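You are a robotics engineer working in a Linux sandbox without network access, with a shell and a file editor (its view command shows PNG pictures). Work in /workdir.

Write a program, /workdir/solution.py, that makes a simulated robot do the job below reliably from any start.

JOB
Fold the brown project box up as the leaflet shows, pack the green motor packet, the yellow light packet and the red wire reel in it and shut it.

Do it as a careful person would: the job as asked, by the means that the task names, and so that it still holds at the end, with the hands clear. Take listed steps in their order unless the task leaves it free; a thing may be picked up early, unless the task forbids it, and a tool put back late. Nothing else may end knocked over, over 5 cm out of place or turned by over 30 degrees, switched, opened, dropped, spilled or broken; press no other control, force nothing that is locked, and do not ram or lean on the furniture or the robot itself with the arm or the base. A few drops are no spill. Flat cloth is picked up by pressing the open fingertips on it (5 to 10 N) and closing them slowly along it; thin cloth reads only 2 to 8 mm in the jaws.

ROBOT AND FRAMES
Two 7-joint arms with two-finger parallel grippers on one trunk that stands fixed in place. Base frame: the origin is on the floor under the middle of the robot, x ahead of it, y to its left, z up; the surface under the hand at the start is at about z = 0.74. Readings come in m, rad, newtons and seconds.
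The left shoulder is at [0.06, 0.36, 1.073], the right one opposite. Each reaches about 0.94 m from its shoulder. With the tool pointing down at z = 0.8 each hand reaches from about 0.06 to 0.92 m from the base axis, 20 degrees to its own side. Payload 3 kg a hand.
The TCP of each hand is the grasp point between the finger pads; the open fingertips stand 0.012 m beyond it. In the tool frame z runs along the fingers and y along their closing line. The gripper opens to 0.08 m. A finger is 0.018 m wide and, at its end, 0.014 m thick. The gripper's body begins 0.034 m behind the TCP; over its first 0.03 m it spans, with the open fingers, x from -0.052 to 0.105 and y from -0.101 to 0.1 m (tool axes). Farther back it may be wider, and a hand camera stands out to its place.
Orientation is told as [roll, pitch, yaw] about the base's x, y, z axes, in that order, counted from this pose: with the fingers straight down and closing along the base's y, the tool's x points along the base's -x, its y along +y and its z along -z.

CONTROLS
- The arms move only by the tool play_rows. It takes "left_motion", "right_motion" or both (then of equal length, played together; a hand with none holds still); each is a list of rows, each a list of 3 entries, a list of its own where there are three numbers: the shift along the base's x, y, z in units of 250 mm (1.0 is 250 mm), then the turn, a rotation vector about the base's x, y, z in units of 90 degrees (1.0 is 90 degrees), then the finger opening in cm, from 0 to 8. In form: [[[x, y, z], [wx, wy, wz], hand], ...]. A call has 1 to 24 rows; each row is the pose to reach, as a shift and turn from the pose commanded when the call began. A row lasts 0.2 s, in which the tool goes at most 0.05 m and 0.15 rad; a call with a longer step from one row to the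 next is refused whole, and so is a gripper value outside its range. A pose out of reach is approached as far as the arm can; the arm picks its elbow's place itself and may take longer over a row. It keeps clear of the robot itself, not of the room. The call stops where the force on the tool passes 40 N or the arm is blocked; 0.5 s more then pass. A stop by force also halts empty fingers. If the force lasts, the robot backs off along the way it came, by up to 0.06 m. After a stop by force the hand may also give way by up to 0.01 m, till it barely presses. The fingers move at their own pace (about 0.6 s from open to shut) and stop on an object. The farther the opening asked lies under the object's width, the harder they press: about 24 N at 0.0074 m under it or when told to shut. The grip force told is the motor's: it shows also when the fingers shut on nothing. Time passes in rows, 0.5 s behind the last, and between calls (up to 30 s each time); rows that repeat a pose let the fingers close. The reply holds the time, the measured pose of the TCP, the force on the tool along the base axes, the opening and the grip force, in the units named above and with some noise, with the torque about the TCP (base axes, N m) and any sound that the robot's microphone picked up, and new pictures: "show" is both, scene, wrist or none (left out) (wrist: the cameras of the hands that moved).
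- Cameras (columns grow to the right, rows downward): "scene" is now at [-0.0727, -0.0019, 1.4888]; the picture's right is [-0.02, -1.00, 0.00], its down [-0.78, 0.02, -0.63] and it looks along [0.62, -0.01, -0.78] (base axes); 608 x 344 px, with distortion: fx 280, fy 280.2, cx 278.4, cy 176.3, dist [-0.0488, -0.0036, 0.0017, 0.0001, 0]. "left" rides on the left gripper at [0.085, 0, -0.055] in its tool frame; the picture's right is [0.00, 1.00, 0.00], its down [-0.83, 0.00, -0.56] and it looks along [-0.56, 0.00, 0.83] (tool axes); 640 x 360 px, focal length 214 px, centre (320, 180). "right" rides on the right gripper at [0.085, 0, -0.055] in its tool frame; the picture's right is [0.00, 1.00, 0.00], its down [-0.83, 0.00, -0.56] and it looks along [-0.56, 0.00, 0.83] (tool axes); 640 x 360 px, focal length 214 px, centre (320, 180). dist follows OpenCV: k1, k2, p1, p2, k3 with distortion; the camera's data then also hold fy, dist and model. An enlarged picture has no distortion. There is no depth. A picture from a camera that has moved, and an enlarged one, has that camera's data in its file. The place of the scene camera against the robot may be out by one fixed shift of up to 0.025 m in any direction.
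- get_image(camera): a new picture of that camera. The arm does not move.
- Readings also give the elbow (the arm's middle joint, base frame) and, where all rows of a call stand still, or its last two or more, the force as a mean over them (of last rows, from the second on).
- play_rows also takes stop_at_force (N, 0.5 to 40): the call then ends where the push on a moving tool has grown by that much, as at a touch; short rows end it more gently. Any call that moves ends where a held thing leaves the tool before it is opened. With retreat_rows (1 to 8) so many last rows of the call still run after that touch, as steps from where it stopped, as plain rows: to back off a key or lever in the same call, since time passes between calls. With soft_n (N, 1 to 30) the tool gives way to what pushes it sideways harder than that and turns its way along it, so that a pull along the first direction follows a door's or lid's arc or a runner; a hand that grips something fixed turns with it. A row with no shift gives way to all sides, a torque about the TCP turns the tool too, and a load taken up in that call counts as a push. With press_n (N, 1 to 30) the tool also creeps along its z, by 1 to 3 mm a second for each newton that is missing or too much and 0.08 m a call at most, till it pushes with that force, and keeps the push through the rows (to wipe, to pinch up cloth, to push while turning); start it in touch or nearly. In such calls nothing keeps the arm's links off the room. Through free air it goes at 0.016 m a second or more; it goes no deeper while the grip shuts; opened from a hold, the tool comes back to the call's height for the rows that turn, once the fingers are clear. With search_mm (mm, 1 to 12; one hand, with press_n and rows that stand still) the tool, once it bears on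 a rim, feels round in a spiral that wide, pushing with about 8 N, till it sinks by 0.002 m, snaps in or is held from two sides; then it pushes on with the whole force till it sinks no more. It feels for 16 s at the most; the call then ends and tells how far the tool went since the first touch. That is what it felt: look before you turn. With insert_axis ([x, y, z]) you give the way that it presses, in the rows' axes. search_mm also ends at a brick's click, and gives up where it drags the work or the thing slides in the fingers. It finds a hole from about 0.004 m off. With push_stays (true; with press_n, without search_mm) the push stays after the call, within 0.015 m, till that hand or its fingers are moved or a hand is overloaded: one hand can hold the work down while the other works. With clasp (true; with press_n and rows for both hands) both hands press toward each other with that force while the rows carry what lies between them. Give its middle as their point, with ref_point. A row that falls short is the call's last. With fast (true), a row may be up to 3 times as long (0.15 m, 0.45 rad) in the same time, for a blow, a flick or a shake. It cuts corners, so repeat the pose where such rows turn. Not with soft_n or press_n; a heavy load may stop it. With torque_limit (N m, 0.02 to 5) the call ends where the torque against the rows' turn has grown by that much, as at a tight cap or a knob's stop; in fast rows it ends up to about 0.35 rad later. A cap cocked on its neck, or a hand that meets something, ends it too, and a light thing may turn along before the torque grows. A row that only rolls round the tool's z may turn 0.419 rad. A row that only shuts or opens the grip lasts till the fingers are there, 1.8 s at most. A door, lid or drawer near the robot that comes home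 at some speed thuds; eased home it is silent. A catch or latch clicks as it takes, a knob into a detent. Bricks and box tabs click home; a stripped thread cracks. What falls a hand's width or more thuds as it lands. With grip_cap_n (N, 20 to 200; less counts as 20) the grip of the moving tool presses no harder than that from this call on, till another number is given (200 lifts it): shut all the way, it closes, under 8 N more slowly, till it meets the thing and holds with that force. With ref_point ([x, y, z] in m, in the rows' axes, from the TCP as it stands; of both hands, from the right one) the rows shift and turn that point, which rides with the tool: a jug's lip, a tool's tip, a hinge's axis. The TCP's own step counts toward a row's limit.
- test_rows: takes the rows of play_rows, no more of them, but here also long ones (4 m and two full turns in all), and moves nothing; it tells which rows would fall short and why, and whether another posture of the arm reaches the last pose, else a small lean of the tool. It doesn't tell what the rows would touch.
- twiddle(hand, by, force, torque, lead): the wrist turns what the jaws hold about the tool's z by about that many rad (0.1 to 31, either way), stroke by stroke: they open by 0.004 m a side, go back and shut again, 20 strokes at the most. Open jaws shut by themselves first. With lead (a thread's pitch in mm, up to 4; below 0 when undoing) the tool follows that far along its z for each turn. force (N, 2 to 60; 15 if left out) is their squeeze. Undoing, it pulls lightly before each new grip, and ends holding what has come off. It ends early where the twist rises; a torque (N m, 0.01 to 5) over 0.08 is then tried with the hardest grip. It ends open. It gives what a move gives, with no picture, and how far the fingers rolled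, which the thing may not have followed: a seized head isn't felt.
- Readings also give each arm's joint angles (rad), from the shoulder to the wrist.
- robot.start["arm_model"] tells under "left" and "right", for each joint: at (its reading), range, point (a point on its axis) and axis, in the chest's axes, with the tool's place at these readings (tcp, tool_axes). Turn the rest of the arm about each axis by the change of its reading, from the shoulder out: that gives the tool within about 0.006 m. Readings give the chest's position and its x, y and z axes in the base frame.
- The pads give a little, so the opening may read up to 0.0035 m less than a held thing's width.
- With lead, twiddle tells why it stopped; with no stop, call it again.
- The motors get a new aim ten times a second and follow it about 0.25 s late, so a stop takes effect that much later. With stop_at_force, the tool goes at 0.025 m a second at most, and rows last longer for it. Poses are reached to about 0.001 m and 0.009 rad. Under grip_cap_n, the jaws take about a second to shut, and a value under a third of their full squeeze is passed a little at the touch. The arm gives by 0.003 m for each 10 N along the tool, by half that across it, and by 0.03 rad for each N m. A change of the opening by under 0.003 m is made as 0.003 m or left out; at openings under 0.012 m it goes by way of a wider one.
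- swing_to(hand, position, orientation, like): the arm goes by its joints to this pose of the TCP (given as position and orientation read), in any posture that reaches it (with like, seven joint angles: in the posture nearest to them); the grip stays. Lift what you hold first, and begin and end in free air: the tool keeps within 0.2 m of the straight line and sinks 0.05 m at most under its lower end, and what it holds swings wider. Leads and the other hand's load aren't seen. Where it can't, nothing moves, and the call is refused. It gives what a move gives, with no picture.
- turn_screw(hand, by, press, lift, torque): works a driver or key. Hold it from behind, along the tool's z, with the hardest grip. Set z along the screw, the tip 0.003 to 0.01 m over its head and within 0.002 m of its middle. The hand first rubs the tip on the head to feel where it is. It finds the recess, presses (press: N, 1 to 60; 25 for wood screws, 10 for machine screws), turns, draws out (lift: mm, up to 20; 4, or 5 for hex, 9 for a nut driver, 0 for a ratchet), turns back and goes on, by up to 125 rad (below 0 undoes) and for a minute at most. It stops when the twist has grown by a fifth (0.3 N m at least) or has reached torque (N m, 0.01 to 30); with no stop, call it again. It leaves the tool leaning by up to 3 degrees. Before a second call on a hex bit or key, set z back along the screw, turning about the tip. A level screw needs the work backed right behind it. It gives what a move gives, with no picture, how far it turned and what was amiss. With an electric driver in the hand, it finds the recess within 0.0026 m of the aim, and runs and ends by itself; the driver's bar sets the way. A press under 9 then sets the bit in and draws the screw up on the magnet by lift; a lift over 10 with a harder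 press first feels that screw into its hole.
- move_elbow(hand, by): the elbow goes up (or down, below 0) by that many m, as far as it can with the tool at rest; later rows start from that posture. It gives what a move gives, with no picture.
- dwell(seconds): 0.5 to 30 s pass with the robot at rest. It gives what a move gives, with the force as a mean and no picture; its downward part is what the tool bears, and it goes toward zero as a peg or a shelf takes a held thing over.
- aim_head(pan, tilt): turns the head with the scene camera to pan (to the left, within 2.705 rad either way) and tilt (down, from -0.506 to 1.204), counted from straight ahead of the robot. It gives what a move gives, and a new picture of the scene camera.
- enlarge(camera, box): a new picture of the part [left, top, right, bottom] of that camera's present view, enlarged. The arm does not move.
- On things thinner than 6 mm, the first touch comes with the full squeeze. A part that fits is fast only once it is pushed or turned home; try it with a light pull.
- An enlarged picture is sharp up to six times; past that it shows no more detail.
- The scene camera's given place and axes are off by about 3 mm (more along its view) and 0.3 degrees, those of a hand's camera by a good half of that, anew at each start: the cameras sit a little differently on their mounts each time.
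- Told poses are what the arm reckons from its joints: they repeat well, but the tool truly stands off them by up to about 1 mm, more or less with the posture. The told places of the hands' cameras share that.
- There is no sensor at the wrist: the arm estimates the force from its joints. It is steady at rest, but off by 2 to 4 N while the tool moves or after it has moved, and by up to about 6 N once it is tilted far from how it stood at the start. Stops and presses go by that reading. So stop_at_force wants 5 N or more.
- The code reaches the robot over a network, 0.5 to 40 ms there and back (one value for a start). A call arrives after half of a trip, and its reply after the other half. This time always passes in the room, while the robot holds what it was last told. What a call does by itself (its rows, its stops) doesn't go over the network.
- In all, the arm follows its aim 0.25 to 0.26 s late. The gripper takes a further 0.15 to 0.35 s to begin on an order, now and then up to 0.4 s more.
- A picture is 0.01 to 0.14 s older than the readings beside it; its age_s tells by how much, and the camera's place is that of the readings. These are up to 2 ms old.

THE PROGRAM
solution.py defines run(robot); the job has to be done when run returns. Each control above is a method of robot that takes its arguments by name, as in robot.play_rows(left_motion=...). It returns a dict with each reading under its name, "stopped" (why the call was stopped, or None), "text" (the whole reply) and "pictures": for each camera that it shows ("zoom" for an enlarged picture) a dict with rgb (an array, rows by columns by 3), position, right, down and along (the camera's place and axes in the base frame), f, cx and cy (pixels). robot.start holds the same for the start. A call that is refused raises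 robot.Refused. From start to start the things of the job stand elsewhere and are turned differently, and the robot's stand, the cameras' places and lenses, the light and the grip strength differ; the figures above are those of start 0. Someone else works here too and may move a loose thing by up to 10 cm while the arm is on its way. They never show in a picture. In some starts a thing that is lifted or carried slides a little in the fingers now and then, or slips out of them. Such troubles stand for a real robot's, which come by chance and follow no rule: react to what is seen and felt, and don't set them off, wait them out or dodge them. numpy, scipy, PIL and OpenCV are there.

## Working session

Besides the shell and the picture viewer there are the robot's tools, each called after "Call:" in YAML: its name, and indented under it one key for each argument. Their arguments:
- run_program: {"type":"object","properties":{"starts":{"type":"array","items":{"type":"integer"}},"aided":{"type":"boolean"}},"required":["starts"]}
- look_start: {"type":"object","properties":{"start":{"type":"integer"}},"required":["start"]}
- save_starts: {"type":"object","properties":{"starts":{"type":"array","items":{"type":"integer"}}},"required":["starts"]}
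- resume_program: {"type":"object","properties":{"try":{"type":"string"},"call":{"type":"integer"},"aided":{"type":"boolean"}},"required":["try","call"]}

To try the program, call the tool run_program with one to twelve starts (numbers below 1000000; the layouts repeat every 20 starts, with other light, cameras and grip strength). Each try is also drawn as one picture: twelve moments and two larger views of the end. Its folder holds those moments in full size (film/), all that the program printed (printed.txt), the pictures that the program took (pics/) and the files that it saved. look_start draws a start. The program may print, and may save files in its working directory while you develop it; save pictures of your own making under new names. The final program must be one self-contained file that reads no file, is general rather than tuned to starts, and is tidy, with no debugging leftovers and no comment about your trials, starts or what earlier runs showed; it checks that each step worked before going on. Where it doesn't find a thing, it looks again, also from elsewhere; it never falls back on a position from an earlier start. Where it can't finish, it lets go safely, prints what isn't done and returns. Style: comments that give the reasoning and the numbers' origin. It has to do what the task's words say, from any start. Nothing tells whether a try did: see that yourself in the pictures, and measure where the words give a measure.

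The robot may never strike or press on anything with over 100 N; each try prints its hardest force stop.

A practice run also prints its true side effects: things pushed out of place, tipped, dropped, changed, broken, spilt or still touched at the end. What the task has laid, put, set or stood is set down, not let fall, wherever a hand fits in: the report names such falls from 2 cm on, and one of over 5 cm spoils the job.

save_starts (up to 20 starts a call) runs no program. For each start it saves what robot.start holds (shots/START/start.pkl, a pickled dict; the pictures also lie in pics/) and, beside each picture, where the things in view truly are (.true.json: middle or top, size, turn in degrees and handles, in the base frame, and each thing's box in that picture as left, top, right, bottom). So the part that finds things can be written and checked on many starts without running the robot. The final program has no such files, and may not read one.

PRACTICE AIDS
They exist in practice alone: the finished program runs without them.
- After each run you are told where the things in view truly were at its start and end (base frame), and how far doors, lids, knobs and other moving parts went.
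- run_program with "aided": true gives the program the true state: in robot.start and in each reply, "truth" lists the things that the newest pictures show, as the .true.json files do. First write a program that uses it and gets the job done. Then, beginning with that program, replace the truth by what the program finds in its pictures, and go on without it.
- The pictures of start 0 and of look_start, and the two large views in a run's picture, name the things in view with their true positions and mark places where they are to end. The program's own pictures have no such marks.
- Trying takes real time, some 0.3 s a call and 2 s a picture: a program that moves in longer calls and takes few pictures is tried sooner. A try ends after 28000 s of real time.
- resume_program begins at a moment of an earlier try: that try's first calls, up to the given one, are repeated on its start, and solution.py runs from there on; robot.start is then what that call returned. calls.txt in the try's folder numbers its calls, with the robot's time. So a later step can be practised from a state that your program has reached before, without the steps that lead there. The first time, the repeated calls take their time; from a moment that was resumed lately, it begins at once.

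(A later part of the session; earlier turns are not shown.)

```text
truly, at the end (base frame, m): brown project box middle [0.481, -0.114, 0.741], turned 1.0 degrees; green motor packet middle [0.519, -0.127, 0.753], turned -89.0 degrees; brown project box inside top [0.481, -0.112, 0.743], turned 1.0 degrees; yellow light packet middle [0.446, -0.128, 0.752], turned 91.0 degrees; red wire reel middle [0.482, -0.082, 0.753], turned -144.0 degrees; deck spacer middle [0.486, 0.52, 0.766], turned 90.0 degrees; brass thumb nut middle [0.426, 0.52, 0.754], turned 90.0 degrees; rover battery middle [0.366, 0.527, 0.755], turned -90.0 degrees; deck spacer middle [0.486, 0.57, 0.766], turned 90.0 degrees; brass thumb nut middle [0.426, 0.57, 0.754], turned 90.0 degrees; brown project box wall top middle [0.482, -0.168, 0.784], turned to 92.8 degrees (shut 90.0, open 0.0); rover parts board middle [0.421, 0.595, 0.752], turned -90.0 degrees; rover battery middle [0.366, 0.595, 0.755], turned -90.0 degrees; brown project box front wall middle [0.482, -0.171, 0.763], turned to 89.3 degrees (shut 90.0, open 0.0); brown project box left front ear middle [0.42, -0.168, 0.762], turned to 89.6 degrees (shut 90.0, open 0.0); brown project box inner wall middle [0.481, -0.164, 0.763], turned to 86.2 degrees (shut 90.0, open 0.0)
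truly, parts that move: brown project box left front ear turns from 90 (shut) to 0 (open) degrees: -0 at the start, -38 to 156.1 on the way, 89.6 at the end; brown project box left side turns from 90 (shut) to 0 (open) degrees: 0 at the start, -0.1 to 150.9 on the way, 91.5 at the end; brown project box right back ear turns from 90 (shut) to 0 (open) degrees: 0 at the start, -28.2 to 156.4 on the way, 89.3 at the end; brown project box right lid wing turns from 90 (shut) to 0 (open) degrees: 0 at the start, -0.1 to 159.8 on the way, 94.2 at the end; brown project box right side turns from 90 (shut) to 0 (open) degrees: 0 at the start, 0 to 148.4 on the way, 89.5 at the end; brown project box left back ear turns from 90 (shut) to 0 (open) degrees: 0 at the start, -38.6 to 155.6 on the way, 89.4 at the end; brown project box back wall turns from 90 (shut) to 0 (open) degrees: -0 at the start, -0.4 to 90.6 on the way, 86.6 at the end; brown project box lid turns from 90 (shut) to 0 (open) degrees: -0 at the start, -0.1 to 93.1 on the way, 93.1 at the end
While trying to raise the front wall: stopped in row 4 (left hand): the force on the tool passed its limit at 40 N (the readings are from after the stop); the commanded pose is now the measured one.
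Not yet able to fold the far wing.

start 2117: the program ran to its end; ended at 822 s after 429 calls; force stops 0; side effects: none; picture: runs/109_start2117/film.png
truly, at the start (base frame, m): brown project box middle [0.501, 0.041, 0.741], turned -57.0 degrees; green motor packet middle [0.377, 0.265, 0.75], turned -93.0 degrees; brown project box inside top [0.502, 0.042, 0.743], turned -57.0 degrees; yellow light packet middle [0.487, 0.276, 0.749], turned -150.0 degrees; red wire reel middle [0.534, -0.167, 0.75], turned 114.0 degrees; brown project box left lid wing middle [0.575, 0.209, 0.741], turned to 0.0 degrees (shut 90.0, open 0.0); brown project box left back ear middle [0.506, 0.176, 0.741], turned to 0.0 degrees (shut 90.0, open 0.0); brown project box lid flap middle [0.685, 0.161, 0.741], turned to 0.0 degrees (shut 90.0, open 0.0); brown project box lid middle [0.627, 0.124, 0.741], turned to -0.0 degrees (shut 90.0, open 0.0); deck spacer middle [0.536, 0.57, 0.766], turned 90.0 degrees; brown project box back wall middle [0.566, 0.084, 0.741], turned to -0.0 degrees (shut 90.0, open 0.0); brown project box left side middle [0.44, 0.134, 0.741], turned to 0.0 degrees (shut 90.0, open 0.0); brass thumb nut middle [0.476, 0.57, 0.754], turned 90.0 degrees; deck spacer middle [0.536, 0.62, 0.766], turned 90.0 degrees; brown project box right side middle [0.561, -0.052, 0.741], turned to 0.0 degrees (shut 90.0, open 0.0); brown project box right back ear middle [0.626, -0.009, 0.741], turned to 0.0 degrees (shut 90.0, open 0.0)
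truly, at the end (base frame, m): brown project box middle [0.524, -0.054, 0.741], turned 0.0 degrees; brown project box inside top [0.524, -0.052, 0.743], turned 0.0 degrees; yellow light packet middle [0.488, -0.068, 0.752], turned 90.0 degrees; brass thumb nut middle [0.476, 0.57, 0.754], turned 90.0 degrees; deck spacer middle [0.536, 0.57, 0.766], turned 90.0 degrees; rover battery middle [0.416, 0.577, 0.755], turned -90.0 degrees; brass thumb nut middle [0.476, 0.62, 0.754], turned 90.0 degrees; deck spacer middle [0.536, 0.62, 0.766], turned 90.0 degrees; rover battery middle [0.416, 0.645, 0.755], turned -90.0 degrees; rover parts board middle [0.471, 0.645, 0.752], turned -90.0 degrees; brown project box wall top middle [0.524, -0.107, 0.785], turned to 87.5 degrees (shut 90.0, open 0.0); brown project box front wall middle [0.524, -0.111, 0.763], turned to 89.4 degrees (shut 90.0, open 0.0); brown project box inner wall middle [0.524, -0.104, 0.764], turned to 92.4 degrees (shut 90.0, open 0.0); brown project box lid flap middle [0.524, -0.099, 0.768], turned to 85.7 degrees (shut 90.0, open 0.0); rover deck middle [0.656, 0.656, 0.763], turned 0.0 degrees; brown project box left side middle [0.435, -0.054, 0.763], turned to 90.7 degrees (shut 90.0, open 0.0)
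truly, parts that move: brown project box left lid wing turns from 90 (shut) to 0 (open) degrees: 0 at the start, -0.5 to 161.4 on the way, 95.4 at the end; brown project box left back ear turns from 90 (shut) to 0 (open) degrees: 0 at the start, -28.3 to 155.9 on the way, 89.4 at the end; brown project box lid flap turns from 90 (shut) to 0 (open) degrees: 0 at the start, 0 to 92.7 on the way, 85.7 at the end; brown project box lid turns from 90 (shut) to 0 (open) degrees: -0 at the start, -0 to 92.9 on the way, 92.8 at the end; brown project box back wall turns from 90 (shut) to 0 (open) degrees: -0 at the start, -0.3 to 90.6 on the way, 86.6 at the end; brown project box left side turns from 90 (shut) to 0 (open) degrees: 0 at the start, -0.3 to 148.4 on the way, 90.7 at the end; brown project box right side turns from 90 (shut) to 0 (open) degrees: 0 at the start, 0 to 148.7 on the way, 91.5 at the end; brown project box right back ear turns from 90 (shut) to 0 (open) degrees: 0 at the start, -29.5 to 159.1 on the way, 89.4 at the end

start 2118: the program ran to its end; ended at 833 s after 438 calls; force stops 0; side effects: none; picture: runs/109_start2118/film.png
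truly, at the start (base frame, m): brown project box middle [0.492, -0.184, 0.741], turned -65.0 degrees; green motor packet middle [0.589, 0.126, 0.75], turned 34.0 degrees; brown project box inside top [0.493, -0.183, 0.743], turned -65.0 degrees; yellow light packet middle [0.428, 0.066, 0.749], turned 24.0 degrees; red wire reel middle [0.591, -0.352, 0.75], turned 22.0 degrees; brown project box right front ear middle [0.466, -0.318, 0.741], turned to -0.0 degrees (shut 90.0, open 0.0); brown project box right side middle [0.538, -0.284, 0.741], turned to 0.0 degrees (shut 90.0, open 0.0); brown project box front wall middle [0.421, -0.217, 0.741], turned to -0.0 degrees (shut 90.0, open 0.0); brown project box wall top middle [0.398, -0.227, 0.741], turned to -0.0 degrees (shut 90.0, open 0.0); brown project box inner wall middle [0.376, -0.238, 0.741], turned to 0.0 degrees (shut 90.0, open 0.0); brown project box right back ear middle [0.609, -0.251, 0.741], turned to 0.0 degrees (shut 90.0, open 0.0); brown project box back wall middle [0.562, -0.151, 0.741], turned to -0.0 degrees (shut 90.0, open 0.0); brown project box left front ear middle [0.372, -0.118, 0.741], turned to -0.0 degrees (shut 90.0, open 0.0); brown project box left side middle [0.445, -0.084, 0.741], turned to 0.0 degrees (shut 90.0, open 0.0); brown project box right lid wing middle [0.673, -0.209, 0.741], turned to 0.0 degrees (shut 90.0, open 0.0); brown project box left back ear middle [0.515, -0.051, 0.741], turned to 0.0 degrees (shut 90.0, open 0.0)
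truly, at the end (base frame, m): brown project box middle [0.524, -0.062, 0.741], turned 3.0 degrees; brown project box inside top [0.524, -0.06, 0.743], turned 3.0 degrees; yellow light packet middle [0.488, -0.078, 0.752], turned -87.0 degrees; brass thumb nut middle [0.476, 0.42, 0.754], turned 90.0 degrees; rover battery middle [0.416, 0.427, 0.755], turned -90.0 degrees; deck spacer middle [0.536, 0.42, 0.766], turned 90.0 degrees; brass thumb nut middle [0.476, 0.47, 0.754], turned 90.0 degrees; deck spacer middle [0.536, 0.47, 0.766], turned 90.0 degrees; rover battery middle [0.416, 0.495, 0.755], turned -90.0 degrees; rover parts board middle [0.471, 0.495, 0.752], turned -90.0 degrees; rover deck middle [0.656, 0.506, 0.763], turned 0.0 degrees; deck rest middle [0.656, 0.505, 0.748], turned -90.0 degrees; brown project box wall top middle [0.527, -0.115, 0.785], turned to 87.3 degrees (shut 90.0, open 0.0); brown project box left front ear middle [0.465, -0.119, 0.763], turned to 89.6 degrees (shut 90.0, open 0.0); brown project box front wall middle [0.527, -0.119, 0.763], turned to 89.4 degrees (shut 90.0, open 0.0); brown project box inner wall middle [0.526, -0.112, 0.764], turned to 93.3 degrees (shut 90.0, open 0.0)
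truly, parts that move: brown project box right front ear turns from 90 (shut) to 0 (open) degrees: -0 at the start, -27.8 to 155 on the way, 89.6 at the end; brown project box right side turns from 90 (shut) to 0 (open) degrees: 0 at the start, 0 to 148.3 on the way, 91.5 at the end; brown project box front wall turns from 90 (shut) to 0 (open) degrees: -0 at the start, -0 to 90.7 on the way, 89.4 at the end; brown project box wall top turns from 90 (shut) to 0 (open) degrees: -0 at the start, -0.5 to 98.2 on the way, 87.3 at the end; brown project box inner wall turns from 90 (shut) to 0 (open) degrees: 0 at the start, -0.2 to 107.8 on the way, 93.3 at the end; brown project box right back ear turns from 90 (shut) to 0 (open) degrees: 0 at the start, -27.8 to 159 on the way, 89.4 at the end; brown project box back wall turns from 90 (shut) to 0 (open) degrees: -0 at the start, -0.4 to 90.7 on the way, 86.6 at the end; brown project box left front ear turns from 90 (shut) to 0 (open) degrees: -0 at the start, -29.7 to 158.3 on the way, 89.6 at the end

start 2130: the program ran to its end; ended at 907 s after 482 calls; force stops 0; side effects: none; picture: runs/109_start2130/film.png
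truly, at the start (base frame, m): brown project box middle [0.451, -0.045, 0.741], turned 61.0 degrees; green motor packet middle [0.404, 0.215, 0.75], turned 106.0 degrees; brown project box inside top [0.449, -0.044, 0.743], turned 61.0 degrees; yellow light packet middle [0.536, 0.212, 0.749], turned -65.0 degrees; red wire reel middle [0.496, -0.288, 0.75], turned -26.0 degrees; brown project box left front ear middle [0.468, -0.18, 0.741], turned to -0.0 degrees (shut 90.0, open 0.0); brown project box inner wall middle [0.563, -0.106, 0.741], turned to -0.0 degrees (shut 90.0, open 0.0); brown project box wall top middle [0.541, -0.094, 0.741], turned to -0.0 degrees (shut 90.0, open 0.0); brown project box front wall middle [0.52, -0.082, 0.741], turned to -0.0 degrees (shut 90.0, open 0.0); box leaflet middle [0.784, -0.189, 0.873], turned -100.0 degrees; brown project box left side middle [0.398, -0.141, 0.741], turned to 0.0 degrees (shut 90.0, open 0.0); deck spacer middle [0.486, 0.47, 0.766], turned 90.0 degrees; brown project box right front ear middle [0.575, 0.013, 0.741], turned to -0.0 degrees (shut 90.0, open 0.0); brass thumb nut middle [0.426, 0.47, 0.754], turned 90.0 degrees; brown project box left back ear middle [0.33, -0.104, 0.741], turned to 0.0 degrees (shut 90.0, open 0.0); brown project box right back ear middle [0.436, 0.09, 0.741], turned to 0.0 degrees (shut 90.0, open 0.0)
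truly, at the end (base frame, m): brown project box middle [0.456, -0.119, 0.742], turned 2.0 degrees; yellow light packet middle [0.42, -0.133, 0.752], turned -88.0 degrees; deck spacer middle [0.486, 0.47, 0.766], turned 90.0 degrees; brass thumb nut middle [0.426, 0.47, 0.754], turned 90.0 degrees; deck spacer middle [0.486, 0.52, 0.766], turned 90.0 degrees; rover battery middle [0.366, 0.477, 0.755], turned -90.0 degrees; brass thumb nut middle [0.426, 0.52, 0.754], turned 90.0 degrees; rover parts board middle [0.421, 0.545, 0.752], turned -90.0 degrees; rover battery middle [0.366, 0.545, 0.755], turned -90.0 degrees; brown project box wall top middle [0.458, -0.173, 0.784], turned to 95.0 degrees (shut 90.0, open 0.0); brown project box front wall middle [0.458, -0.176, 0.763], turned to 89.3 degrees (shut 90.0, open 0.0); rover deck middle [0.606, 0.556, 0.763], turned 0.0 degrees; brown project box inner wall middle [0.458, -0.169, 0.763], turned to 84.0 degrees (shut 90.0, open 0.0); brown project box left front ear middle [0.397, -0.174, 0.762], turned to 89.6 degrees (shut 90.0, open 0.0); brown project box lid flap middle [0.458, -0.164, 0.767], turned to 86.2 degrees (shut 90.0, open 0.0); brown project box lid middle [0.456, -0.112, 0.784], turned to 93.1 degrees (shut 90.0, open 0.0)
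truly, parts that move: brown project box left front ear turns from 90 (shut) to 0 (open) degrees: -0 at the start, -39 to 156.3 on the way, 89.6 at the end; brown project box inner wall turns from 90 (shut) to 0 (open) degrees: -0 at the start, -0.2 to 100.6 on the way, 84 at the end; brown project box wall top turns from 90 (shut) to 0 (open) degrees: -0 at the start, -0.5 to 97.8 on the way, 95 at the end; brown project box front wall turns from 90 (shut) to 0 (open) degrees: -0 at the start, -0 to 90.8 on the way, 89.3 at the end; brown project box left side turns from 90 (shut) to 0 (open) degrees: 0 at the start, -0.5 to 151.2 on the way, 91.4 at the end; brown project box right front ear turns from 90 (shut) to 0 (open) degrees: -0 at the start, -31.7 to 155.3 on the way, 89.6 at the end; brown project box left back ear turns from 90 (shut) to 0 (open) degrees: 0 at the start, -39.5 to 155.6 on the way, 89.4 at the end; brown project box right back ear turns from 90 (shut) to 0 (open) degrees: 0 at the start, -32.3 to 156.8 on the way, 89.3 at the end
Not yet able to fold the far wing.
```

```bash
cd /workdir && cp -r src dev/src_109 && cat dev/build && wc -l src/* && ls runs | tail -5
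```

```text
#!/usr/bin/env python3
# build [final] [until=WORDS] [from=RUNDIR:WORDS] [v] [extra=FILE]
import sys, glob, re
o=dict((a.split('=',1)+[1])[:2] for a in sys.argv[1:])
s=''.join(open(f).read() for f in sorted(glob.glob('/workdir/src/?_*.py')))
if 'final' not in o:
    states=[]
    for spec in o.get('from','').split(',') if 'from' in o else []:
        run,frm=spec.split(':'); f=sorted(glob.glob('/workdir/runs/%s/state_*%s*.b64'%(run,frm.replace(' ','_'))))[0]; states.append((open(f).read(),frm)); print(f)
    s+='\n\nSTATES=%r\nUNTIL=%r\nVERBOSE=%r\n'%(states,o.get('until'),int(o.get('v',0)))+open('/workdir/dev/hook.py').read()
    if 'extra' in o: s+=open('/workdir/dev/'+o['extra']).read()
compile(s,'solution.py','exec'); open('/workdir/solution.py','w').write(s); print(len(s.split('\n')),'lines')
   96 src/a_base.py
   50 src/b_view.py
  141 src/c_model.py
  235 src/d_find.py
  162 src/e_arms.py
  193 src/f_bench.py
  416 src/g_fold.py
  326 src/h_job.py
 1619 total
109_start2118
109_start2119
109_start2130
109_start2139
109_start2159
```

```bash
cd /workdir && cat src/a_base* src/b_view* src/c_model*
```

```text
"""Folds the project box, packs the two packets and the reel in it and shuts it.

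Lengths are in mm and angles in degrees. The box frame has its origin on the table under the
middle of the box's floor, X along the front wall, Y toward the lid and Z up. The blank is first
turned so that its lid lies to the robot's left: then one hand can hold it down while the other
folds. Card springs back to about 0.6 of the angle that it was held at, so every flap that has
to stand by itself is bent well past its place and held there for a while.
"""
import re
from collections import namedtuple
from contextlib import suppress
from functools import partial

import cv2
import numpy as np
from scipy import ndimage
from scipy.spatial.transform import Rotation

TABLE = 740.0       # the table's height as given


class Upset(Exception):
    """A move was stopped, or something is not where it was taken to be: look again and retry."""


class GiveUp(Exception):
    """The job cannot be carried on."""


# ---------------------------------------------------------------- geometry

def sind(a):
    return np.sin(np.radians(a))


def cosd(a):
    return np.cos(np.radians(a))


def unit(a):
    return np.array([cosd(a), sind(a)])


def wrap(a, middle=0.0):
    return (a - middle + 180) % 360 - 180 + middle


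def finer(path, parts):
    """The path with each leg cut into so many parts."""
    return [row for a, b in zip(path, path[1:]) for row in np.linspace(a, b, parts, endpoint=False)] + [path[-1]]


def matrix(rotvec):
    return Rotation.from_rotvec(rotvec).as_matrix()


def rotvec(R):
    return Rotation.from_matrix(R).as_rotvec()


def about(axis, a):
    return matrix(np.radians(a) * np.eye(3)['xyz'.index(axis)])


DOWN = np.diag([-1.0, 1.0, -1.0])   # the tool's axes at orientation zero
Pose = namedtuple('Pose', 'p R o')  # point between the fingertips, tool axes, opening


def moved(q, x=0.0, y=0.0, z=0.0):
    return q._replace(p=q.p + [x, y, z])


class Frame:
    """An upright frame on the table."""

    def __init__(self, x, y, yaw):
        self.c = np.array([x, y, TABLE])
        self.yaw = wrap(yaw)
        self.R = about('z', yaw)

    def point(self, x, y, z=0.0):
        return self.c + self.R @ [x, y, z]

    def place(self, points):
        return self.c + points @ self.R.T

    def local(self, points):
        return (points - self.c) @ self.R

    def pose(self, x, y, z, heading, o=0.0, lx=0.0, ly=0.0, ref=(0.0, 0.0)):
        """A hand pointing down, turned to `heading`, its wrist leaning by lx toward X and by ly
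        toward Y. The fingertip point that lies `ref` (along X, Y) off their middle is at x, y, z."""
        lean = self.R @ about('x', -ly) @ about('y', lx)
        return Pose(self.point(x, y, z) - lean @ [*ref, 0.0], lean @ about('z', heading) @ DOWN, o)


# ---------------------------------------------------------------- pictures

class View:
    """A picture with its camera. `fix` corrects the camera's mount: a shift and a turn (rad) in
    its own axes. Hues are log(red / green) and log(green / blue), less the table's, `white`."""

    def __init__(self, picture, fix, white):
        self.picture, self.fix = picture, fix
        rgb = picture['rgb'].astype(np.float32)
        self.axes = np.array([picture['right'], picture['down'], picture['along']])
        self.place = 1000 * np.array(picture['position'])
        # Ratios of the channels don't change with shade, and a colour cast only shifts their logs.
        red, green, blue = np.log(cv2.GaussianBlur(rgb, (0, 0), 0.8) + 4).transpose(2, 0, 1)
        self.hue = np.dstack([red - green, green - blue]) - np.float32(white)
        self.brown = self.hue.sum(2)
        self.light = np.log(rgb.mean(2) + 4)

    def project(self, points, fix=None):
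        fix = self.fix if fix is None else fix
        d = ((points - self.place) @ self.axes.T - fix[:3]) @ matrix(fix[3:])
        xy = d[..., :2] / np.maximum(d[..., 2:], 1.0)
        k1, k2, p1, p2, _ = self.picture.get('dist', np.zeros(5))
        x, y = np.moveaxis(np.clip(xy, -2, 2), -1, 0)
        r2 = x * x + y * y
        xy = xy * (1 + k1 * r2 + k2 * r2 * r2)[..., None] + np.stack(
            [2 * p1 * x * y + p2 * (r2 + 2 * x * x), p1 * (r2 + 2 * y * y) + 2 * p2 * x * y], -1)
        return self.picture['f'] * xy + [self.picture['cx'] - 0.5, self.picture['cy'] - 0.5]

    def on_plane(self, uv, z):
        """The point at height z that shows at this pixel."""
        eye = self.place + self.fix[:3] @ self.axes
        to_base = matrix(self.fix[3:]).T @ self.axes
        aim = np.zeros(2)
        for _ in range(5):
            aim += (uv - self.project(eye + 500 * np.r_[aim, 1] @ to_base)) / self.picture['f']
        ray = np.r_[aim, 1] @ to_base
        return eye + ray * (z - eye[2]) / min(ray[2], -1e-3)

    def scale(self, point):
        """Pixels per mm at that point."""
        return self.picture['f'] / max((point - self.place) @ self.axes[2], 30.0)

    @staticmethod
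    def sample(image, uv):
        """The image at these pixels, nan outside it."""
        if image.ndim == 3:
            return np.stack([View.sample(layer, uv) for layer in image.transpose(2, 0, 1)], -1)
        return ndimage.map_coordinates(image, [uv[..., 1], uv[..., 0]], order=1, cval=np.nan)


# ---------------------------------------------------------------- the blank

def whole(*half):
    """An outline from its right half."""
    return np.array([*half, *[(-x, y) for x, y in half[::-1]]], float)


def panels():
    """name: (parent, a point of the crease, the crease's direction, convex outline) of the flat
    blank, measured in rectified close-ups. The card is 3 thick and bends about its middle."""
    found = {'floor': (None, (0, 0), (1, 0), whole((89, -56.6), (89, 56.6))),
             'front wall': ('floor', (0, -56.6), (-1, 0), whole((90.3, -99.6), (90.3, -56.6))),
             'wall top': ('front wall', (0, -99.6), (-1, 0), whole((86.5, -106.5), (86.5, -99.6))),
             'inner wall': ('wall top', (0, -106.5), (-1, 0), whole((83.7, -145.5), (86.5, -106.5))),
             'back wall': ('floor', (0, 56.6), (1, 0), whole((89, 56.6), (89, 99.6))),
             'lid': ('back wall', (0, 99.6), (1, 0), whole((84.7, 99.6), (84.7, 202.7))),
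             'flap': ('lid', (0, 202.7), (1, 0), whole((79, 202.7), (67, 237.3)))}
    for s, end in ((-1, 'near '), (1, 'far ')):
        for name, parent, point, axis, outline in (
                ('side', 'floor', (89, 0), (0, -s), ((89, -53), (131.5, -53), (131.5, 53), (89, 53))),
                ('front ear', end + 'side', (0, -53), (-1, 0),
                 ((93, -53), (93, -107.6), (121, -107.6), (130, -87), (130, -53))),
                ('back ear', end + 'side', (0, 53), (1, 0),
                 ((93, 53), (130, 53), (130, 86), (120.5, 103.5), (93, 103.5))),
                ('tab', 'inner wall', (0, -145.5), (-1, 0), ((32, -145.5), (34, -148.7), (66, -148.7), (68, -145.5))),
                ('wing', 'lid', (84.7, 0), (0, -s),
                 ((84.7, 105), (98, 111.5), (110, 128), (120, 146.5), (120, 183), (84.7, 196)))):
            found[end + name] = (parent, (s * point[0], point[1]), axis, np.array(outline, float) * [s, 1])
    return found


PANELS = panels()


def folded(angles):
    """name: (R, t) that takes a panel from the flat blank to its place at these crease angles."""
    placed = {None: (np.eye(3), np.zeros(3))}
    for name, (parent, point, axis, _) in PANELS.items():
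        R, t = placed[parent]
        turn = matrix(np.radians(angles.get(name, 0.0)) * np.array([*axis, 0.0]))
        point = np.array([*point, 1.5])
        placed[name] = (R @ turn, R @ (point - turn @ point) + t)
    return placed


def slab(outline, height):
    return np.array([[x, y, z] for z in (0.0, height) for x, y in outline])


def silhouette(view, solids):
    cover = np.zeros(view.light.shape, np.uint8)
    for corners in solids:
        uv = np.clip(view.project(corners), -5000, 5000)
        cv2.fillConvexPoly(cover, cv2.convexHull(np.round(16 * uv).astype(np.int32)), 1, shift=4)
    return cover


def rim(view, solids):
    """Points along the joint silhouette of convex solids, given by their corners.

    Each is (solid, corner, next corner, share of the way between them) and comes with its
    outward normal in the picture."""
    points, normals, pixels = [], [], []
    for k, corners in enumerate(solids):
        uv = np.clip(view.project(corners), -5000, 5000)
        hull = cv2.convexHull(uv.astype(np.float32), returnPoints=False).ravel()
        for i, j in zip(hull, np.roll(hull, -1)):
            along = uv[j] - uv[i]
            count = int(np.linalg.norm(along) / 5)
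            for share in (np.arange(count) + 0.5) / max(count, 1):
                points.append((k, i, j, share))
                normals.append(np.array([along[1], -along[0]]) / np.linalg.norm(along))
                pixels.append(uv[i] + share * along)
    points, normals, pixels = np.reshape(points, (-1, 4)), np.reshape(normals, (-1, 2)), np.reshape(pixels, (-1, 2))
    cover = silhouette(view, solids).astype(np.float32)
    free = np.all([view.sample(cover, pixels + d * normals) < 0.1 for d in (2.5, 5, 8)], 0)
    return points[free], normals[free]


def on_rim(points, solids):
    first = np.cumsum([0] + [len(s) for s in solids])[points[:, 0].astype(int)]
    corners, share = np.vstack(solids), points[:, 3:]
    return corners[first + points[:, 1].astype(int)] * (1 - share) + corners[first + points[:, 2].astype(int)] * share


def edge_offsets(image, uv, normals, reach, contrast):
    """How far along each normal `image` falls most steeply; nan where it falls by less than
    `contrast`, as where a hand is in the way."""
    steps = np.arange(-reach - 3, reach + 3.01, 0.5)
    across = normals[:, ::-1] * [1, -1]
    profile = np.mean([View.sample(image, (uv + t * across)[:, None] + steps[:, None] * normals[:, None])
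                       for t in (-2, 0, 2)], 0)
    seen = ~np.isnan(profile).any(1)
    profile = np.nan_to_num(profile)
    slope = -ndimage.gaussian_filter1d(profile, 2, axis=1, order=1, mode='nearest')
    rows, at = np.arange(len(uv)), slope[:, 6:-6].argmax(1) + 6
    before, peak, after = (slope[rows, at + d] for d in (-1, 0, 1))
    fine = np.clip((after - before) / (2 * np.maximum(2 * peak - before - after, 1e-9)), -1, 1)
    seen &= (profile[rows, at - 6] - profile[rows, at + 6] > contrast) & (peak >= np.maximum(before, after))
    return np.where(seen, steps[at] + 0.5 * fine, np.nan)


def align(views, shape, start, spread, reaches, contrast=0.17):
    """Moves a model onto the edges in pictures (robust Gauss-Newton).

    views: (view, image that is high on the thing, its camera's fix as a function of the unknowns).
    shape: the model's solids as a function of the unknowns, which are held to `start` by `spread`.
    reaches: how far edges are sought in each round, in mm.
    Returns the unknowns and, for each view, the share of the rim that has an edge within 1.5 mm."""
    start, spread = np.array(start, float), np.array(spread, float)
    x = start.copy()
    for reach in reaches:
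        nudged = [x + 0.01 * d for d in np.diag(spread)]
        solids, others = shape(x), [shape(y) for y in nudged]
        rows, misses = [], []
        for view, image, fix in views:
            view.fix = fix(x)
            points, normals = rim(view, solids)
            if not len(points):
                return x, np.zeros(len(views))
            places = on_rim(points, solids)
            uv, scale = view.project(places), view.scale(places.mean(0))
            misses.append(edge_offsets(image, uv, normals, max(2.5, round(reach * scale)), contrast) / scale)
            rows.append(np.transpose([((view.project(on_rim(points, s), fix(y)) - uv) * normals).sum(1)
                                      for s, y in zip(others, nudged)]) / (0.01 * scale))
        # Neighbouring points share their errors: a picture is worth some 60 measurements to 1 mm.
        worth = np.concatenate([~np.isnan(miss) * min(1, 60 / len(miss)) for miss in misses])
        J, miss, step = np.vstack(rows), np.nan_to_num(np.concatenate(misses)), np.zeros(len(x))
        for soft in (reach, reach / 2, reach / 4, reach / 4):
            weight = worth / (1 + ((miss - J @ step) / max(soft, 0.8)) ** 2) ** 2
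            step = np.linalg.solve(J.T @ (weight[:, None] * J) + np.eye(len(x)),
                                   J.T @ (weight * miss) - (x - start) / spread)
        x = x + step * spread
    return x, np.array([np.mean(abs(miss - J @ step) < 1.5) for miss, J in zip(misses, rows)])


def box_solids(frame, angles):
    placed = folded(angles)
    return [frame.place(slab(panel[3], 3.0) @ placed[name][0].T + placed[name][1]) for name, panel in PANELS.items()]
```

```bash
cd /workdir && dev/build final && cp solution.py dev/solution_final_109.py && cat src/d_find* src/e_arms*
```

```text
1620 lines
# ---------------------------------------------------------------- finding things

CARD_HUE = np.array([0.15, 0.18])
MIDDLE = 44.0       # Y of the flat blank's middle


def table_look(view):
    """The table's hue and brightness. Most of what lies in front of the robot is bare table, so
    the commonest hue there is its hue."""
    x, y = np.meshgrid(np.arange(370, 770, 4.0), np.arange(-380, 380, 4.0))
    seen = view.sample(np.dstack([view.hue, view.light]), view.project(np.dstack([x, y, np.full_like(x, TABLE)])))
    seen = seen[~np.isnan(seen[..., 0])]
    look = np.median(seen, 0)
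    for _ in range(6):
        look = np.median(seen[np.linalg.norm((seen - look)[:, :2], axis=1) < 0.07], 0)
    return look[:2], look[2]


def card_and_table(hue):
    """Where hues are those of card, of bare table and of the robot. Card that lies in the shade
    of card is up to twice as brown; the robot is grey, so less brown than the table."""
    brown = hue @ CARD_HUE / (CARD_HUE @ CARD_HUE)
    off = abs(hue @ [CARD_HUE[1], -CARD_HUE[0]]) / np.linalg.norm(CARD_HUE)
    return (brown > 0.5) & (brown < 2.4) & (off < 0.1), (abs(brown) < 0.27) & (off < 0.05), brown < -0.35


class BoxView:
    """A picture of the box, to be held against the model."""

    def __init__(self, view):
        self.view = view
        self.card, self.bare, robot = card_and_table(view.hue)
        self.patches = ndimage.label(self.card)[0]
        self.brown = np.where(ndimage.binary_opening(robot), np.nan, view.brown)
        self.cut = self.brown - view.light / 2      # cut edges are both browner and darker than faces
        self.plain = np.minimum(self.brown, CARD_HUE.sum())     # without the dark seams

    def misfit(self, frame, angles, slack=0):
        """The area (mm2) where card shows in place of table or table in place of card, leaving out
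        what lies within `slack` pixels of the model's outline. Brown that hangs together with
        nothing in that outline, as the leaflet's drawings, is not the box's."""
        cover = silhouette(self.view, box_solids(frame, angles))
        kernel = np.ones((2 * slack + 1,) * 2, np.uint8)
        ours = np.bincount(self.patches[self.card & (cover > 0)], minlength=self.patches.max() + 1) > 0
        wrong = self.bare & (cv2.erode(cover, kernel) > 0) | ours[self.patches] & (cv2.dilate(cover, kernel) == 0)
        return wrong.sum() / self.view.scale(frame.c) ** 2

    def cut_edges(self, frame, angles, name):
        """The length (mm) over which that panel's edges lie on lines that look like cut edges."""
        total, scale = 0.0, self.view.scale(frame.c)
        uv = self.view.project(box_solids(frame, angles)[list(PANELS).index(name)].reshape(2, -1, 3).mean(0))
        for a, b in zip(uv, np.roll(uv, -1, 0)):
            length = np.linalg.norm(b - a)
            pieces = int(length / scale / 8)      # the flutes make a dash every 8 mm or so
            if pieces:
                line = np.linspace(a, b, 8 * pieces).reshape(pieces, 8, 2)
                normal = (b - a)[::-1] * [1, -1] / length
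                left, on, right = (View.sample(self.cut, line + 3.2 * scale * d * normal).mean(1) for d in (-1, 0, 1))
                total += 8 * np.nansum(np.clip((on - np.maximum(left, right)) / 0.2, 0, 1))
        return total

    def crease(self, frame, angles, name):
        """The angles with that crease's fitted anew. The lid's direction shows much better than the
        back wall's, so it is kept while that is tried."""
        def turned(angle):
            lid = angles.get('lid', 0) + (angles.get(name, 0) - angle) * (name == 'back wall')
            return {**angles, 'lid': lid, name: angle}

        def fit(angle):
            # Where a panel shows only by its edge, the angle that was expected wins a near tie.
            score = -self.misfit(frame, turned(angle)) / 10 - 0.15 * abs(angle - angles.get(name, 0))
            # Once the lid is down, the seams round it would pass for its edges.
            return score + (self.cut_edges(frame, turned(angle), name) if angles.get('lid', 0) < 70 else 0)
        rough = max(np.arange(-14 if name.endswith(' ear') else 0, 126, 2.0), key=fit)
        return turned(max(rough + np.arange(-1.5, 2, 0.5), key=fit))

    def place(self, frame, angles, loose, reaches):
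        """The box's frame, with the `loose` creases left some play, and the share of its outline that fits."""
        def shape(x):
            return box_solids(Frame(*x[:3]), {**angles, **dict(zip(loose, x[3:]))})
        x, share = align([(self.view, self.plain if reaches[0] > 5 else self.brown, lambda x: self.view.fix)], shape,
                         [*frame.c[:2], frame.yaw, *map(angles.get, loose)],
                         [reaches[0], reaches[0], reaches[0] / 2] + [3] * len(loose), reaches)
        return Frame(*x[:3]), share[0]


class TopView:
    """The table as seen from straight above, with rows along x and columns along y."""
    STEP = 4.0

    def __init__(self, view):
        x, y = np.meshgrid(np.arange(120, 1100, self.STEP), np.arange(-700, 700, self.STEP), indexing='ij')
        self.xy, self.eye = np.dstack([x, y]), view.place
        uv = view.project(np.dstack([x, y, np.full_like(x, TABLE)]))
        hue = np.nan_to_num(view.sample(view.hue, uv), nan=9.0)
        light = np.nan_to_num(view.sample(ndimage.gaussian_filter(view.light, 1), uv))
        self.card = card_and_table(hue)[0]
        # The floor has the table's hue but little more than half its brightness.
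        self.bare = card_and_table(ndimage.gaussian_filter(hue, (1, 1, 0)))[1] & (light > table_look(view)[1] - 0.3)

    def cell(self, point):
        cell = np.round((np.asarray(point)[..., :2] - self.xy[0, 0]) / self.STEP).astype(int)
        return np.clip(cell, 0, np.array(self.card.shape) - 1)

    def cover(self, frame, angles):
        """The cells that the box hides from the camera."""
        mask = np.zeros(self.card.shape, np.uint8)
        for corners in box_solids(frame, angles):
            shadow = self.eye + (corners - self.eye) * (TABLE - self.eye[2]) / (corners[:, 2:] - self.eye[2])
            cv2.fillConvexPoly(mask, cv2.convexHull(self.cell(shadow)[:, ::-1].astype(np.int32)), 1)
        return mask > 0

    def box(self, angles, near, within):
        """The box's rough place within that distance of `near`, by matching the shape that it would
        show there, and the share of that shape that matches."""
        best, half, allowed = (0.0, None), 62, np.linalg.norm(self.xy - near[:2], axis=2) < within
        row, column = self.cell(near)
        card = np.pad(self.card, half).astype(np.float32)
        for yaw in range(0, 360, 5):
            shift = about('z', yaw)[:2, 1] * MIDDLE
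            mask = np.pad(self.cover(Frame(*(self.xy[row, column] - shift), yaw), angles), half)
            mask = mask[row:row + 2 * half + 1, column:column + 2 * half + 1]
            pattern = 2.0 * mask - ndimage.binary_dilation(mask, iterations=5)
            score = allowed * cv2.matchTemplate(card, pattern.astype(np.float32), cv2.TM_CCORR) / mask.sum()
            if score.max() > best[0]:
                best = (score.max(), Frame(*(self.xy[np.unravel_index(score.argmax(), score.shape)] - shift), yaw))
        return best[::-1]

    def room(self, frame, spots):
        """The x of the table's front edge and, for each cell, how far it is from the other edges
        and from all but the job's things (below zero: how far within them)."""
        ours = self.cover(frame, {})
        for spot in spots:
            ours |= np.linalg.norm(self.xy - spot[:2], axis=2) < 45
        table = ndimage.binary_opening(self.bare, iterations=2)
        # The things' shadows count as table too.
        parts, _ = ndimage.label(table | ndimage.binary_dilation(ours, iterations=4))
        free = parts == parts[tuple(self.cell(frame.c))]
        edge = ((free & table).sum(1) > 200 / self.STEP).argmax()
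        free[:edge + 4] = True
        free = ndimage.binary_closing(np.pad(free, 2, 'edge'), iterations=2)[2:-2, 2:-2]
        # The table's front face and its rounded edge show as the first 20 mm.
        return (self.xy[edge, 0, 0] + 20,
                self.STEP * (ndimage.distance_transform_edt(free) - ndimage.distance_transform_edt(~free)))


# A thing's pixels are those whose hue, weighed by `tint`, passes `least`: about halfway between its
# own and those of card and table. The slots keep 4 mm between things, fingers and walls.
Item = namedtuple('Item', 'name size tint least slot')
ITEMS = (Item('green motor packet', (58, 38, 20), (-1.0, 0.0), 0.22, (37, -13)),
         Item('yellow light packet', (55, 36, 18), (-0.3, 1.0), 0.36, (-37, -13)),
         Item('red wire reel', (42, 42, 20), (1.0, -0.6), 0.3, (0, 32)))
Found = namedtuple('Found', 'frame size')       # the frame's X runs along the thing's length


def item_solid(frame, size, floor):
    if size[0] == size[1]:
        # Only the reel's label and wire are red; its white flanges stand 3 mm beyond them.
        outline = (size[0] / 2 - 3) * unit(np.arange(0, 360, 30)).T
    else:
        outline = whole((size[0] / 2, -size[1] / 2), (size[0] / 2, size[1] / 2))
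    return frame.place(slab(outline, size[2]) + [0, 0, floor])


def overlap(a, b):
    """Shared area over joint area of two convex outlines."""
    a, b = (cv2.convexHull(np.float32(points)) for points in (a, b))
    shared = cv2.intersectConvexConvex(a, b)[0]
    return shared / max(cv2.contourArea(a) + cv2.contourArea(b) - shared, 1.0)


def lettering(view):
    """The picture's fine detail."""
    return ndimage.gaussian_filter(view.light, 1) - ndimage.gaussian_filter(view.light, 2.5)


def patches(view, item, gap):
    """(outline, handicap) of each patch in the thing's colour; `gap` pixels of lettering are bridged."""
    tints = {other: view.hue @ np.float32(other.tint) / other.least for other in ITEMS}
    tint, rough = tints[item], abs(lettering(view)) > 0.03
    # Near black, hues are mere grain; and blue would pass for green.
    likely = (tint == np.max(list(tints.values()), 0)) & (view.light > 2.6) & (view.hue[..., 1] > -0.29)
    # Glare may wash out much of a glossy packet, so a patch may also grow into half the tint.
    for mask, handicap in ((likely & (tint > 1), 0), (likely & (tint > 0.5), 0.12)):
        parts, _ = ndimage.label(ndimage.binary_dilation(ndimage.binary_opening(mask), iterations=gap))
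        for k, window in enumerate(ndimage.find_objects(parts), 1):
            own = mask[window] & (parts[window] == k)
            pixels = np.argwhere(own)[:, ::-1] + [window[1].start, window[0].start]
            cut_off = pixels.min() < 2 or (pixels + 2 >= mask.shape[::-1]).any()
            if len(pixels) >= 15 and not cut_off and np.mean(tint[window][own] > 1) > 0.25:
                # A hand may cut a piece of a packet's size out of the green shirt. But that is plain, whereas
                # lettering roughens about half of a thing.
                inside = ndimage.binary_erosion(ndimage.binary_fill_holes(parts[window] == k), iterations=gap + 3)
                plain = rough[window][inside].sum() < 0.42 * inside.sum()
                yield cv2.convexHull(np.float32(pixels))[:, 0], handicap + 0.22 * plain


def find_item(view, item, near, within, floor=0.0):
    """The thing of that colour and shape that lies within this distance of `near`, or None."""
    length, width, height = item.size
    lying = [item.size] if length == width else [item.size, (length, height, width)]
    best = (0.6, None)
    for hull, handicap in patches(view, item, max(1, round(3 * view.scale(near)))):
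        for size in lying:
            place = view.on_plane((hull.min(0) + hull.max(0)) / 2, TABLE + floor + size[2] / 2)
            if np.linalg.norm((place - near)[:2]) > within:
                continue
            for yaw in range(0, 180, 10):
                frame = Frame(*place[:2], yaw)
                # A packet is taken to stand on its side only where that fits clearly better.
                score = (overlap(hull, view.project(item_solid(frame, size, floor)))
                         - handicap - 0.08 * (size != item.size))
                if score > best[0]:
                    best = (score, Found(frame, size))
    if best[1] is None:
        return None
    frame, size = best[1]
    # Blur makes a thing look a little larger or smaller: with its size left free, opposite edges count alike.
    x, _ = align([(view, view.hue @ np.float32(item.tint), lambda x: view.fix)],
                 lambda x: [item_solid(Frame(*x[:3]), np.multiply(size, [x[3], x[3], 1]), floor)],
                 [*frame.c[:2], frame.yaw, 1], (3, 3, 8, 0.06), (6, 4, 3), 0.2)
    return Found(Frame(*x[:3]), size)


def drift(before, after, solid, reach=32):
    """By how many mm the lettering on this solid has moved from one picture to the next."""
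    a, b = (np.tanh(30 * lettering(view)) for view in (before, after))
    inside = ndimage.binary_erosion(silhouette(before, [solid]), iterations=4)
    rows, columns = ndimage.find_objects(inside.astype(int))[0]
    window = np.pad(b, reach)[rows.start:rows.stop + 2 * reach, columns.start:columns.stop + 2 * reach]
    score = cv2.matchTemplate(window, (a * inside)[rows, columns], cv2.TM_CCORR)
    shift = np.subtract(np.unravel_index(score.argmax(), score.shape), reach)
    return np.linalg.norm(shift) / before.scale(solid.mean(0))


# ---------------------------------------------------------------- the arms

TIP = 12.0          # the fingertips stand this far beyond the TCP
HALF = 8.7          # half a finger's width
BACK = 13.7         # from a finger's pad to its back
SIDE = {'left': 1, 'right': -1}
OTHER = {'left': 'right', 'right': 'left'}
ACROSS = {'left': -90, 'right': 90}     # closing along X, the camera away from the other hand
SHOULDER = np.array([60, 360])          # the left one's x and y
# From the arm model: a hand's joints at its own side of the table, with the elbow 160 mm out.
ELBOW_OUT = np.radians([-89, 30, 87, 149, -50, 41, -51])


def heading(hand, R):
    """A tool's turn about the vertical, within that wrist's range, and its lean."""
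    axis = np.cross([0, 0, -1], R[:, 2])
    lean = matrix(axis * np.arctan2(np.linalg.norm(axis), -R[2, 2]) / max(np.linalg.norm(axis), 1e-9))
    x = -(lean.T @ R)[:, 0]
    return wrap(np.degrees(np.arctan2(x[1], x[0])), -80 * SIDE[hand]), lean


def hovering(hand, x, y, z):
    """An open hand that points down, closes along x and stands y to its own side."""
    return Frame(x, y * SIDE[hand], 0).pose(0, 0, z, ACROSS[hand], 80)


def tcp(q):
    return q.p - TIP * q.R[:, 2]


class Arms:
    """Plays lists of poses. `aim` is what each hand was last told: where it presses on
    something, it lags behind that by 1 mm for each 2 to 3 N."""

    def __init__(self, robot):
        self.robot, self.readings = robot, dict(robot.start)
        self.aim = {hand: self.pose(hand) for hand in SIDE}
        self.clicks, self.cramped, self.pinching = 0, set(), False

    def call(self, control, **arguments):
        try:
            reply = getattr(self.robot, control)(**arguments)
        except self.robot.Refused as refusal:
            raise Upset(f'{control} was refused: {refusal}')
        self.readings.update(reply)
        self.clicks += sum(line.count('click') for line in reply['text'].split('\n') if line.startswith('heard'))
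        return reply

    def wait(self, seconds):
        self.call('dwell', seconds=seconds)

    def pose(self, hand):
        R = Rotation.from_euler('xyz', self.readings[hand + '_orientation']).as_matrix() @ DOWN
        return Pose(1000 * np.array(self.readings[hand + '_position']) + TIP * R[:, 2], R,
                    1000 * self.readings[hand + '_opening'])

    def lag(self, hand):
        return self.pose(hand).p - self.aim[hand].p

    def sync(self, hand):
        self.aim[hand] = self.pose(hand)._replace(o=self.aim[hand].o)

    def rows(self, ways):
        """The hands' ways, cut into equally many rows of at most 40 mm and 0.13 rad."""
        rows = {hand: [self.aim[hand]] for hand in ways}
        for k in range(max(map(len, ways.values()))):
            legs = {hand: (rows[hand][-1], way[min(k, len(way) - 1)]) for hand, way in ways.items()}
            count = 1 + int(max(max(np.linalg.norm(b.p - a.p) / 40.01, np.linalg.norm(rotvec(b.R @ a.R.T)) / 0.13)
                                for a, b in legs.values()))
            for hand, (a, b) in legs.items():
                rows[hand] += [Pose(a.p + t * (b.p - a.p), matrix(t * rotvec(b.R @ a.R.T)) @ a.R, b.o)
                               for t in np.arange(1, count + 1) / count]
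        return {hand: poses[1:] for hand, poses in rows.items()}

    def play(self, ways, pinching=False, **options):
        """Takes each hand through its poses; tells whether a touch that was asked for ended that.

        Card that slides between `pinching` fingers is reported as lost, which is no harm."""
        rows, self.pinching = self.rows(ways), pinching
        ends = {**self.aim, **{hand: way[-1] for hand, way in ways.items()}}
        losses = 0
        while all(rows.values()):
            motions = {hand + '_motion': [[list((tcp(q) - tcp(self.aim[hand])) / 250),
                                           list(rotvec(q.R @ self.aim[hand].R.T) / (np.pi / 2)),
                                           float(np.clip(q.o / 10, 0, 8))] for q in poses[:24]]
                       for hand, poses in rows.items()}
            stop = self.call('play_rows', **motions, **options)['stopped']
            row = re.search(r'row (\d+)', stop or '')
            done = max(int(row[1]), 1) if row else 24
            for hand, poses in rows.items():
                self.aim[hand], rows[hand] = poses[:done][-1], poses[done:]
                if not stop and np.linalg.norm(self.lag(hand)) > 14:
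                    self.cramped.add(hand)
                    self.sync(hand)
                    raise Upset(f'the {hand} hand fell short of its aim')
            if stop:
                for hand in SIDE:
                    self.sync(hand)
                if 'left the tool' not in stop:
                    if 'stop_at_force' in options:
                        return True
                    raise Upset(stop)
                losses += 1
                if not pinching or losses > 8:
                    raise Upset('the hand lost what it held')
                # A stop also takes the push off the hand that holds the box, so both go on to their ends.
                rows = self.rows({hand: rows.get(hand) or [ends[hand]] for hand in SIDE})
        return False

    def move(self, hand, poses, **options):
        return self.play({hand: poses}, **options)

    def elbow_out(self, hand):
        """How far the elbow stands out to its own side of the line from the shoulder to the hand."""
        shoulder = SHOULDER * [1, SIDE[hand]]
        x, y = self.pose(hand).p[:2] - shoulder
        u, v = 1000 * np.array(self.readings[hand + '_elbow'][:2]) - shoulder
        return SIDE[hand] * (x * v - y * u) / np.hypot(x, y)

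    def swing(self, hand, q, share):
        """To q by the joints, that share of the way into the posture with the elbow out."""
        joints = np.array(self.readings[hand + '_joint angles'])
        self.call('swing_to', hand=hand, position=list(tcp(q) / 1000),
                  orientation=list(Rotation.from_matrix(q.R @ DOWN).as_euler('xyz')),
                  like=list(joints + share * (ELBOW_OUT - joints)))
        self.aim[hand] = q._replace(o=self.aim[hand].o)

    def spread(self, hand):
        """Swings the elbow out. At this reach the upper arm stands upright, so it can get there from
        any posture, and short swings keep the hand within some 20 mm of its place."""
        q = hovering(hand, 600, 400, 240)
        self.travel(100, **{hand: q})
        for share in (1 / 4, 1 / 3, 1 / 2, 1):
            self.swing(hand, q, share)

    def untangle(self, hand):
        """Rows don't get a flipped wrist back. A swing does, from high enough to clear the open lid."""
        with suppress(Upset):
            self.move(hand, [moved(self.aim[hand], z=max(0, TABLE + 280 - self.aim[hand].p[2]))])
        self.swing(hand, hovering(hand, 450, 400, 280), 1)
        self.cramped.discard(hand)

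    def way(self, hand, goal, high):
        """Up to `high` over the table, across, and down to the goal; the wrist turns within its range."""
        start = self.aim[hand]
        (turn, lean), (end_turn, end_lean) = heading(hand, start.R), heading(hand, goal.R)
        a, b = (np.maximum(q.p, [-np.inf, -np.inf, TABLE + high]) for q in (start, goal))
        return [start._replace(p=a)] + [
            Pose(a + t * (b - a), matrix(t * rotvec(end_lean @ lean.T)) @ lean
                 @ about('z', turn + t * (end_turn - turn)) @ DOWN, goal.o) for t in (1 / 3, 2 / 3, 1)] + [goal]

    def travel(self, high, **goals):
        self.play({hand: self.way(hand, goal, high) for hand, goal in goals.items()})
        # In free air a hand can only lag where a stop has changed its aim.
        for hand in goals:
            if np.linalg.norm(self.lag(hand)) > 3:
                self.move(hand, [self.aim[hand]] * 2)
            if np.linalg.norm(self.lag(hand)) > 3:
                self.sync(hand)
                self.move(hand, [goals[hand]])
```

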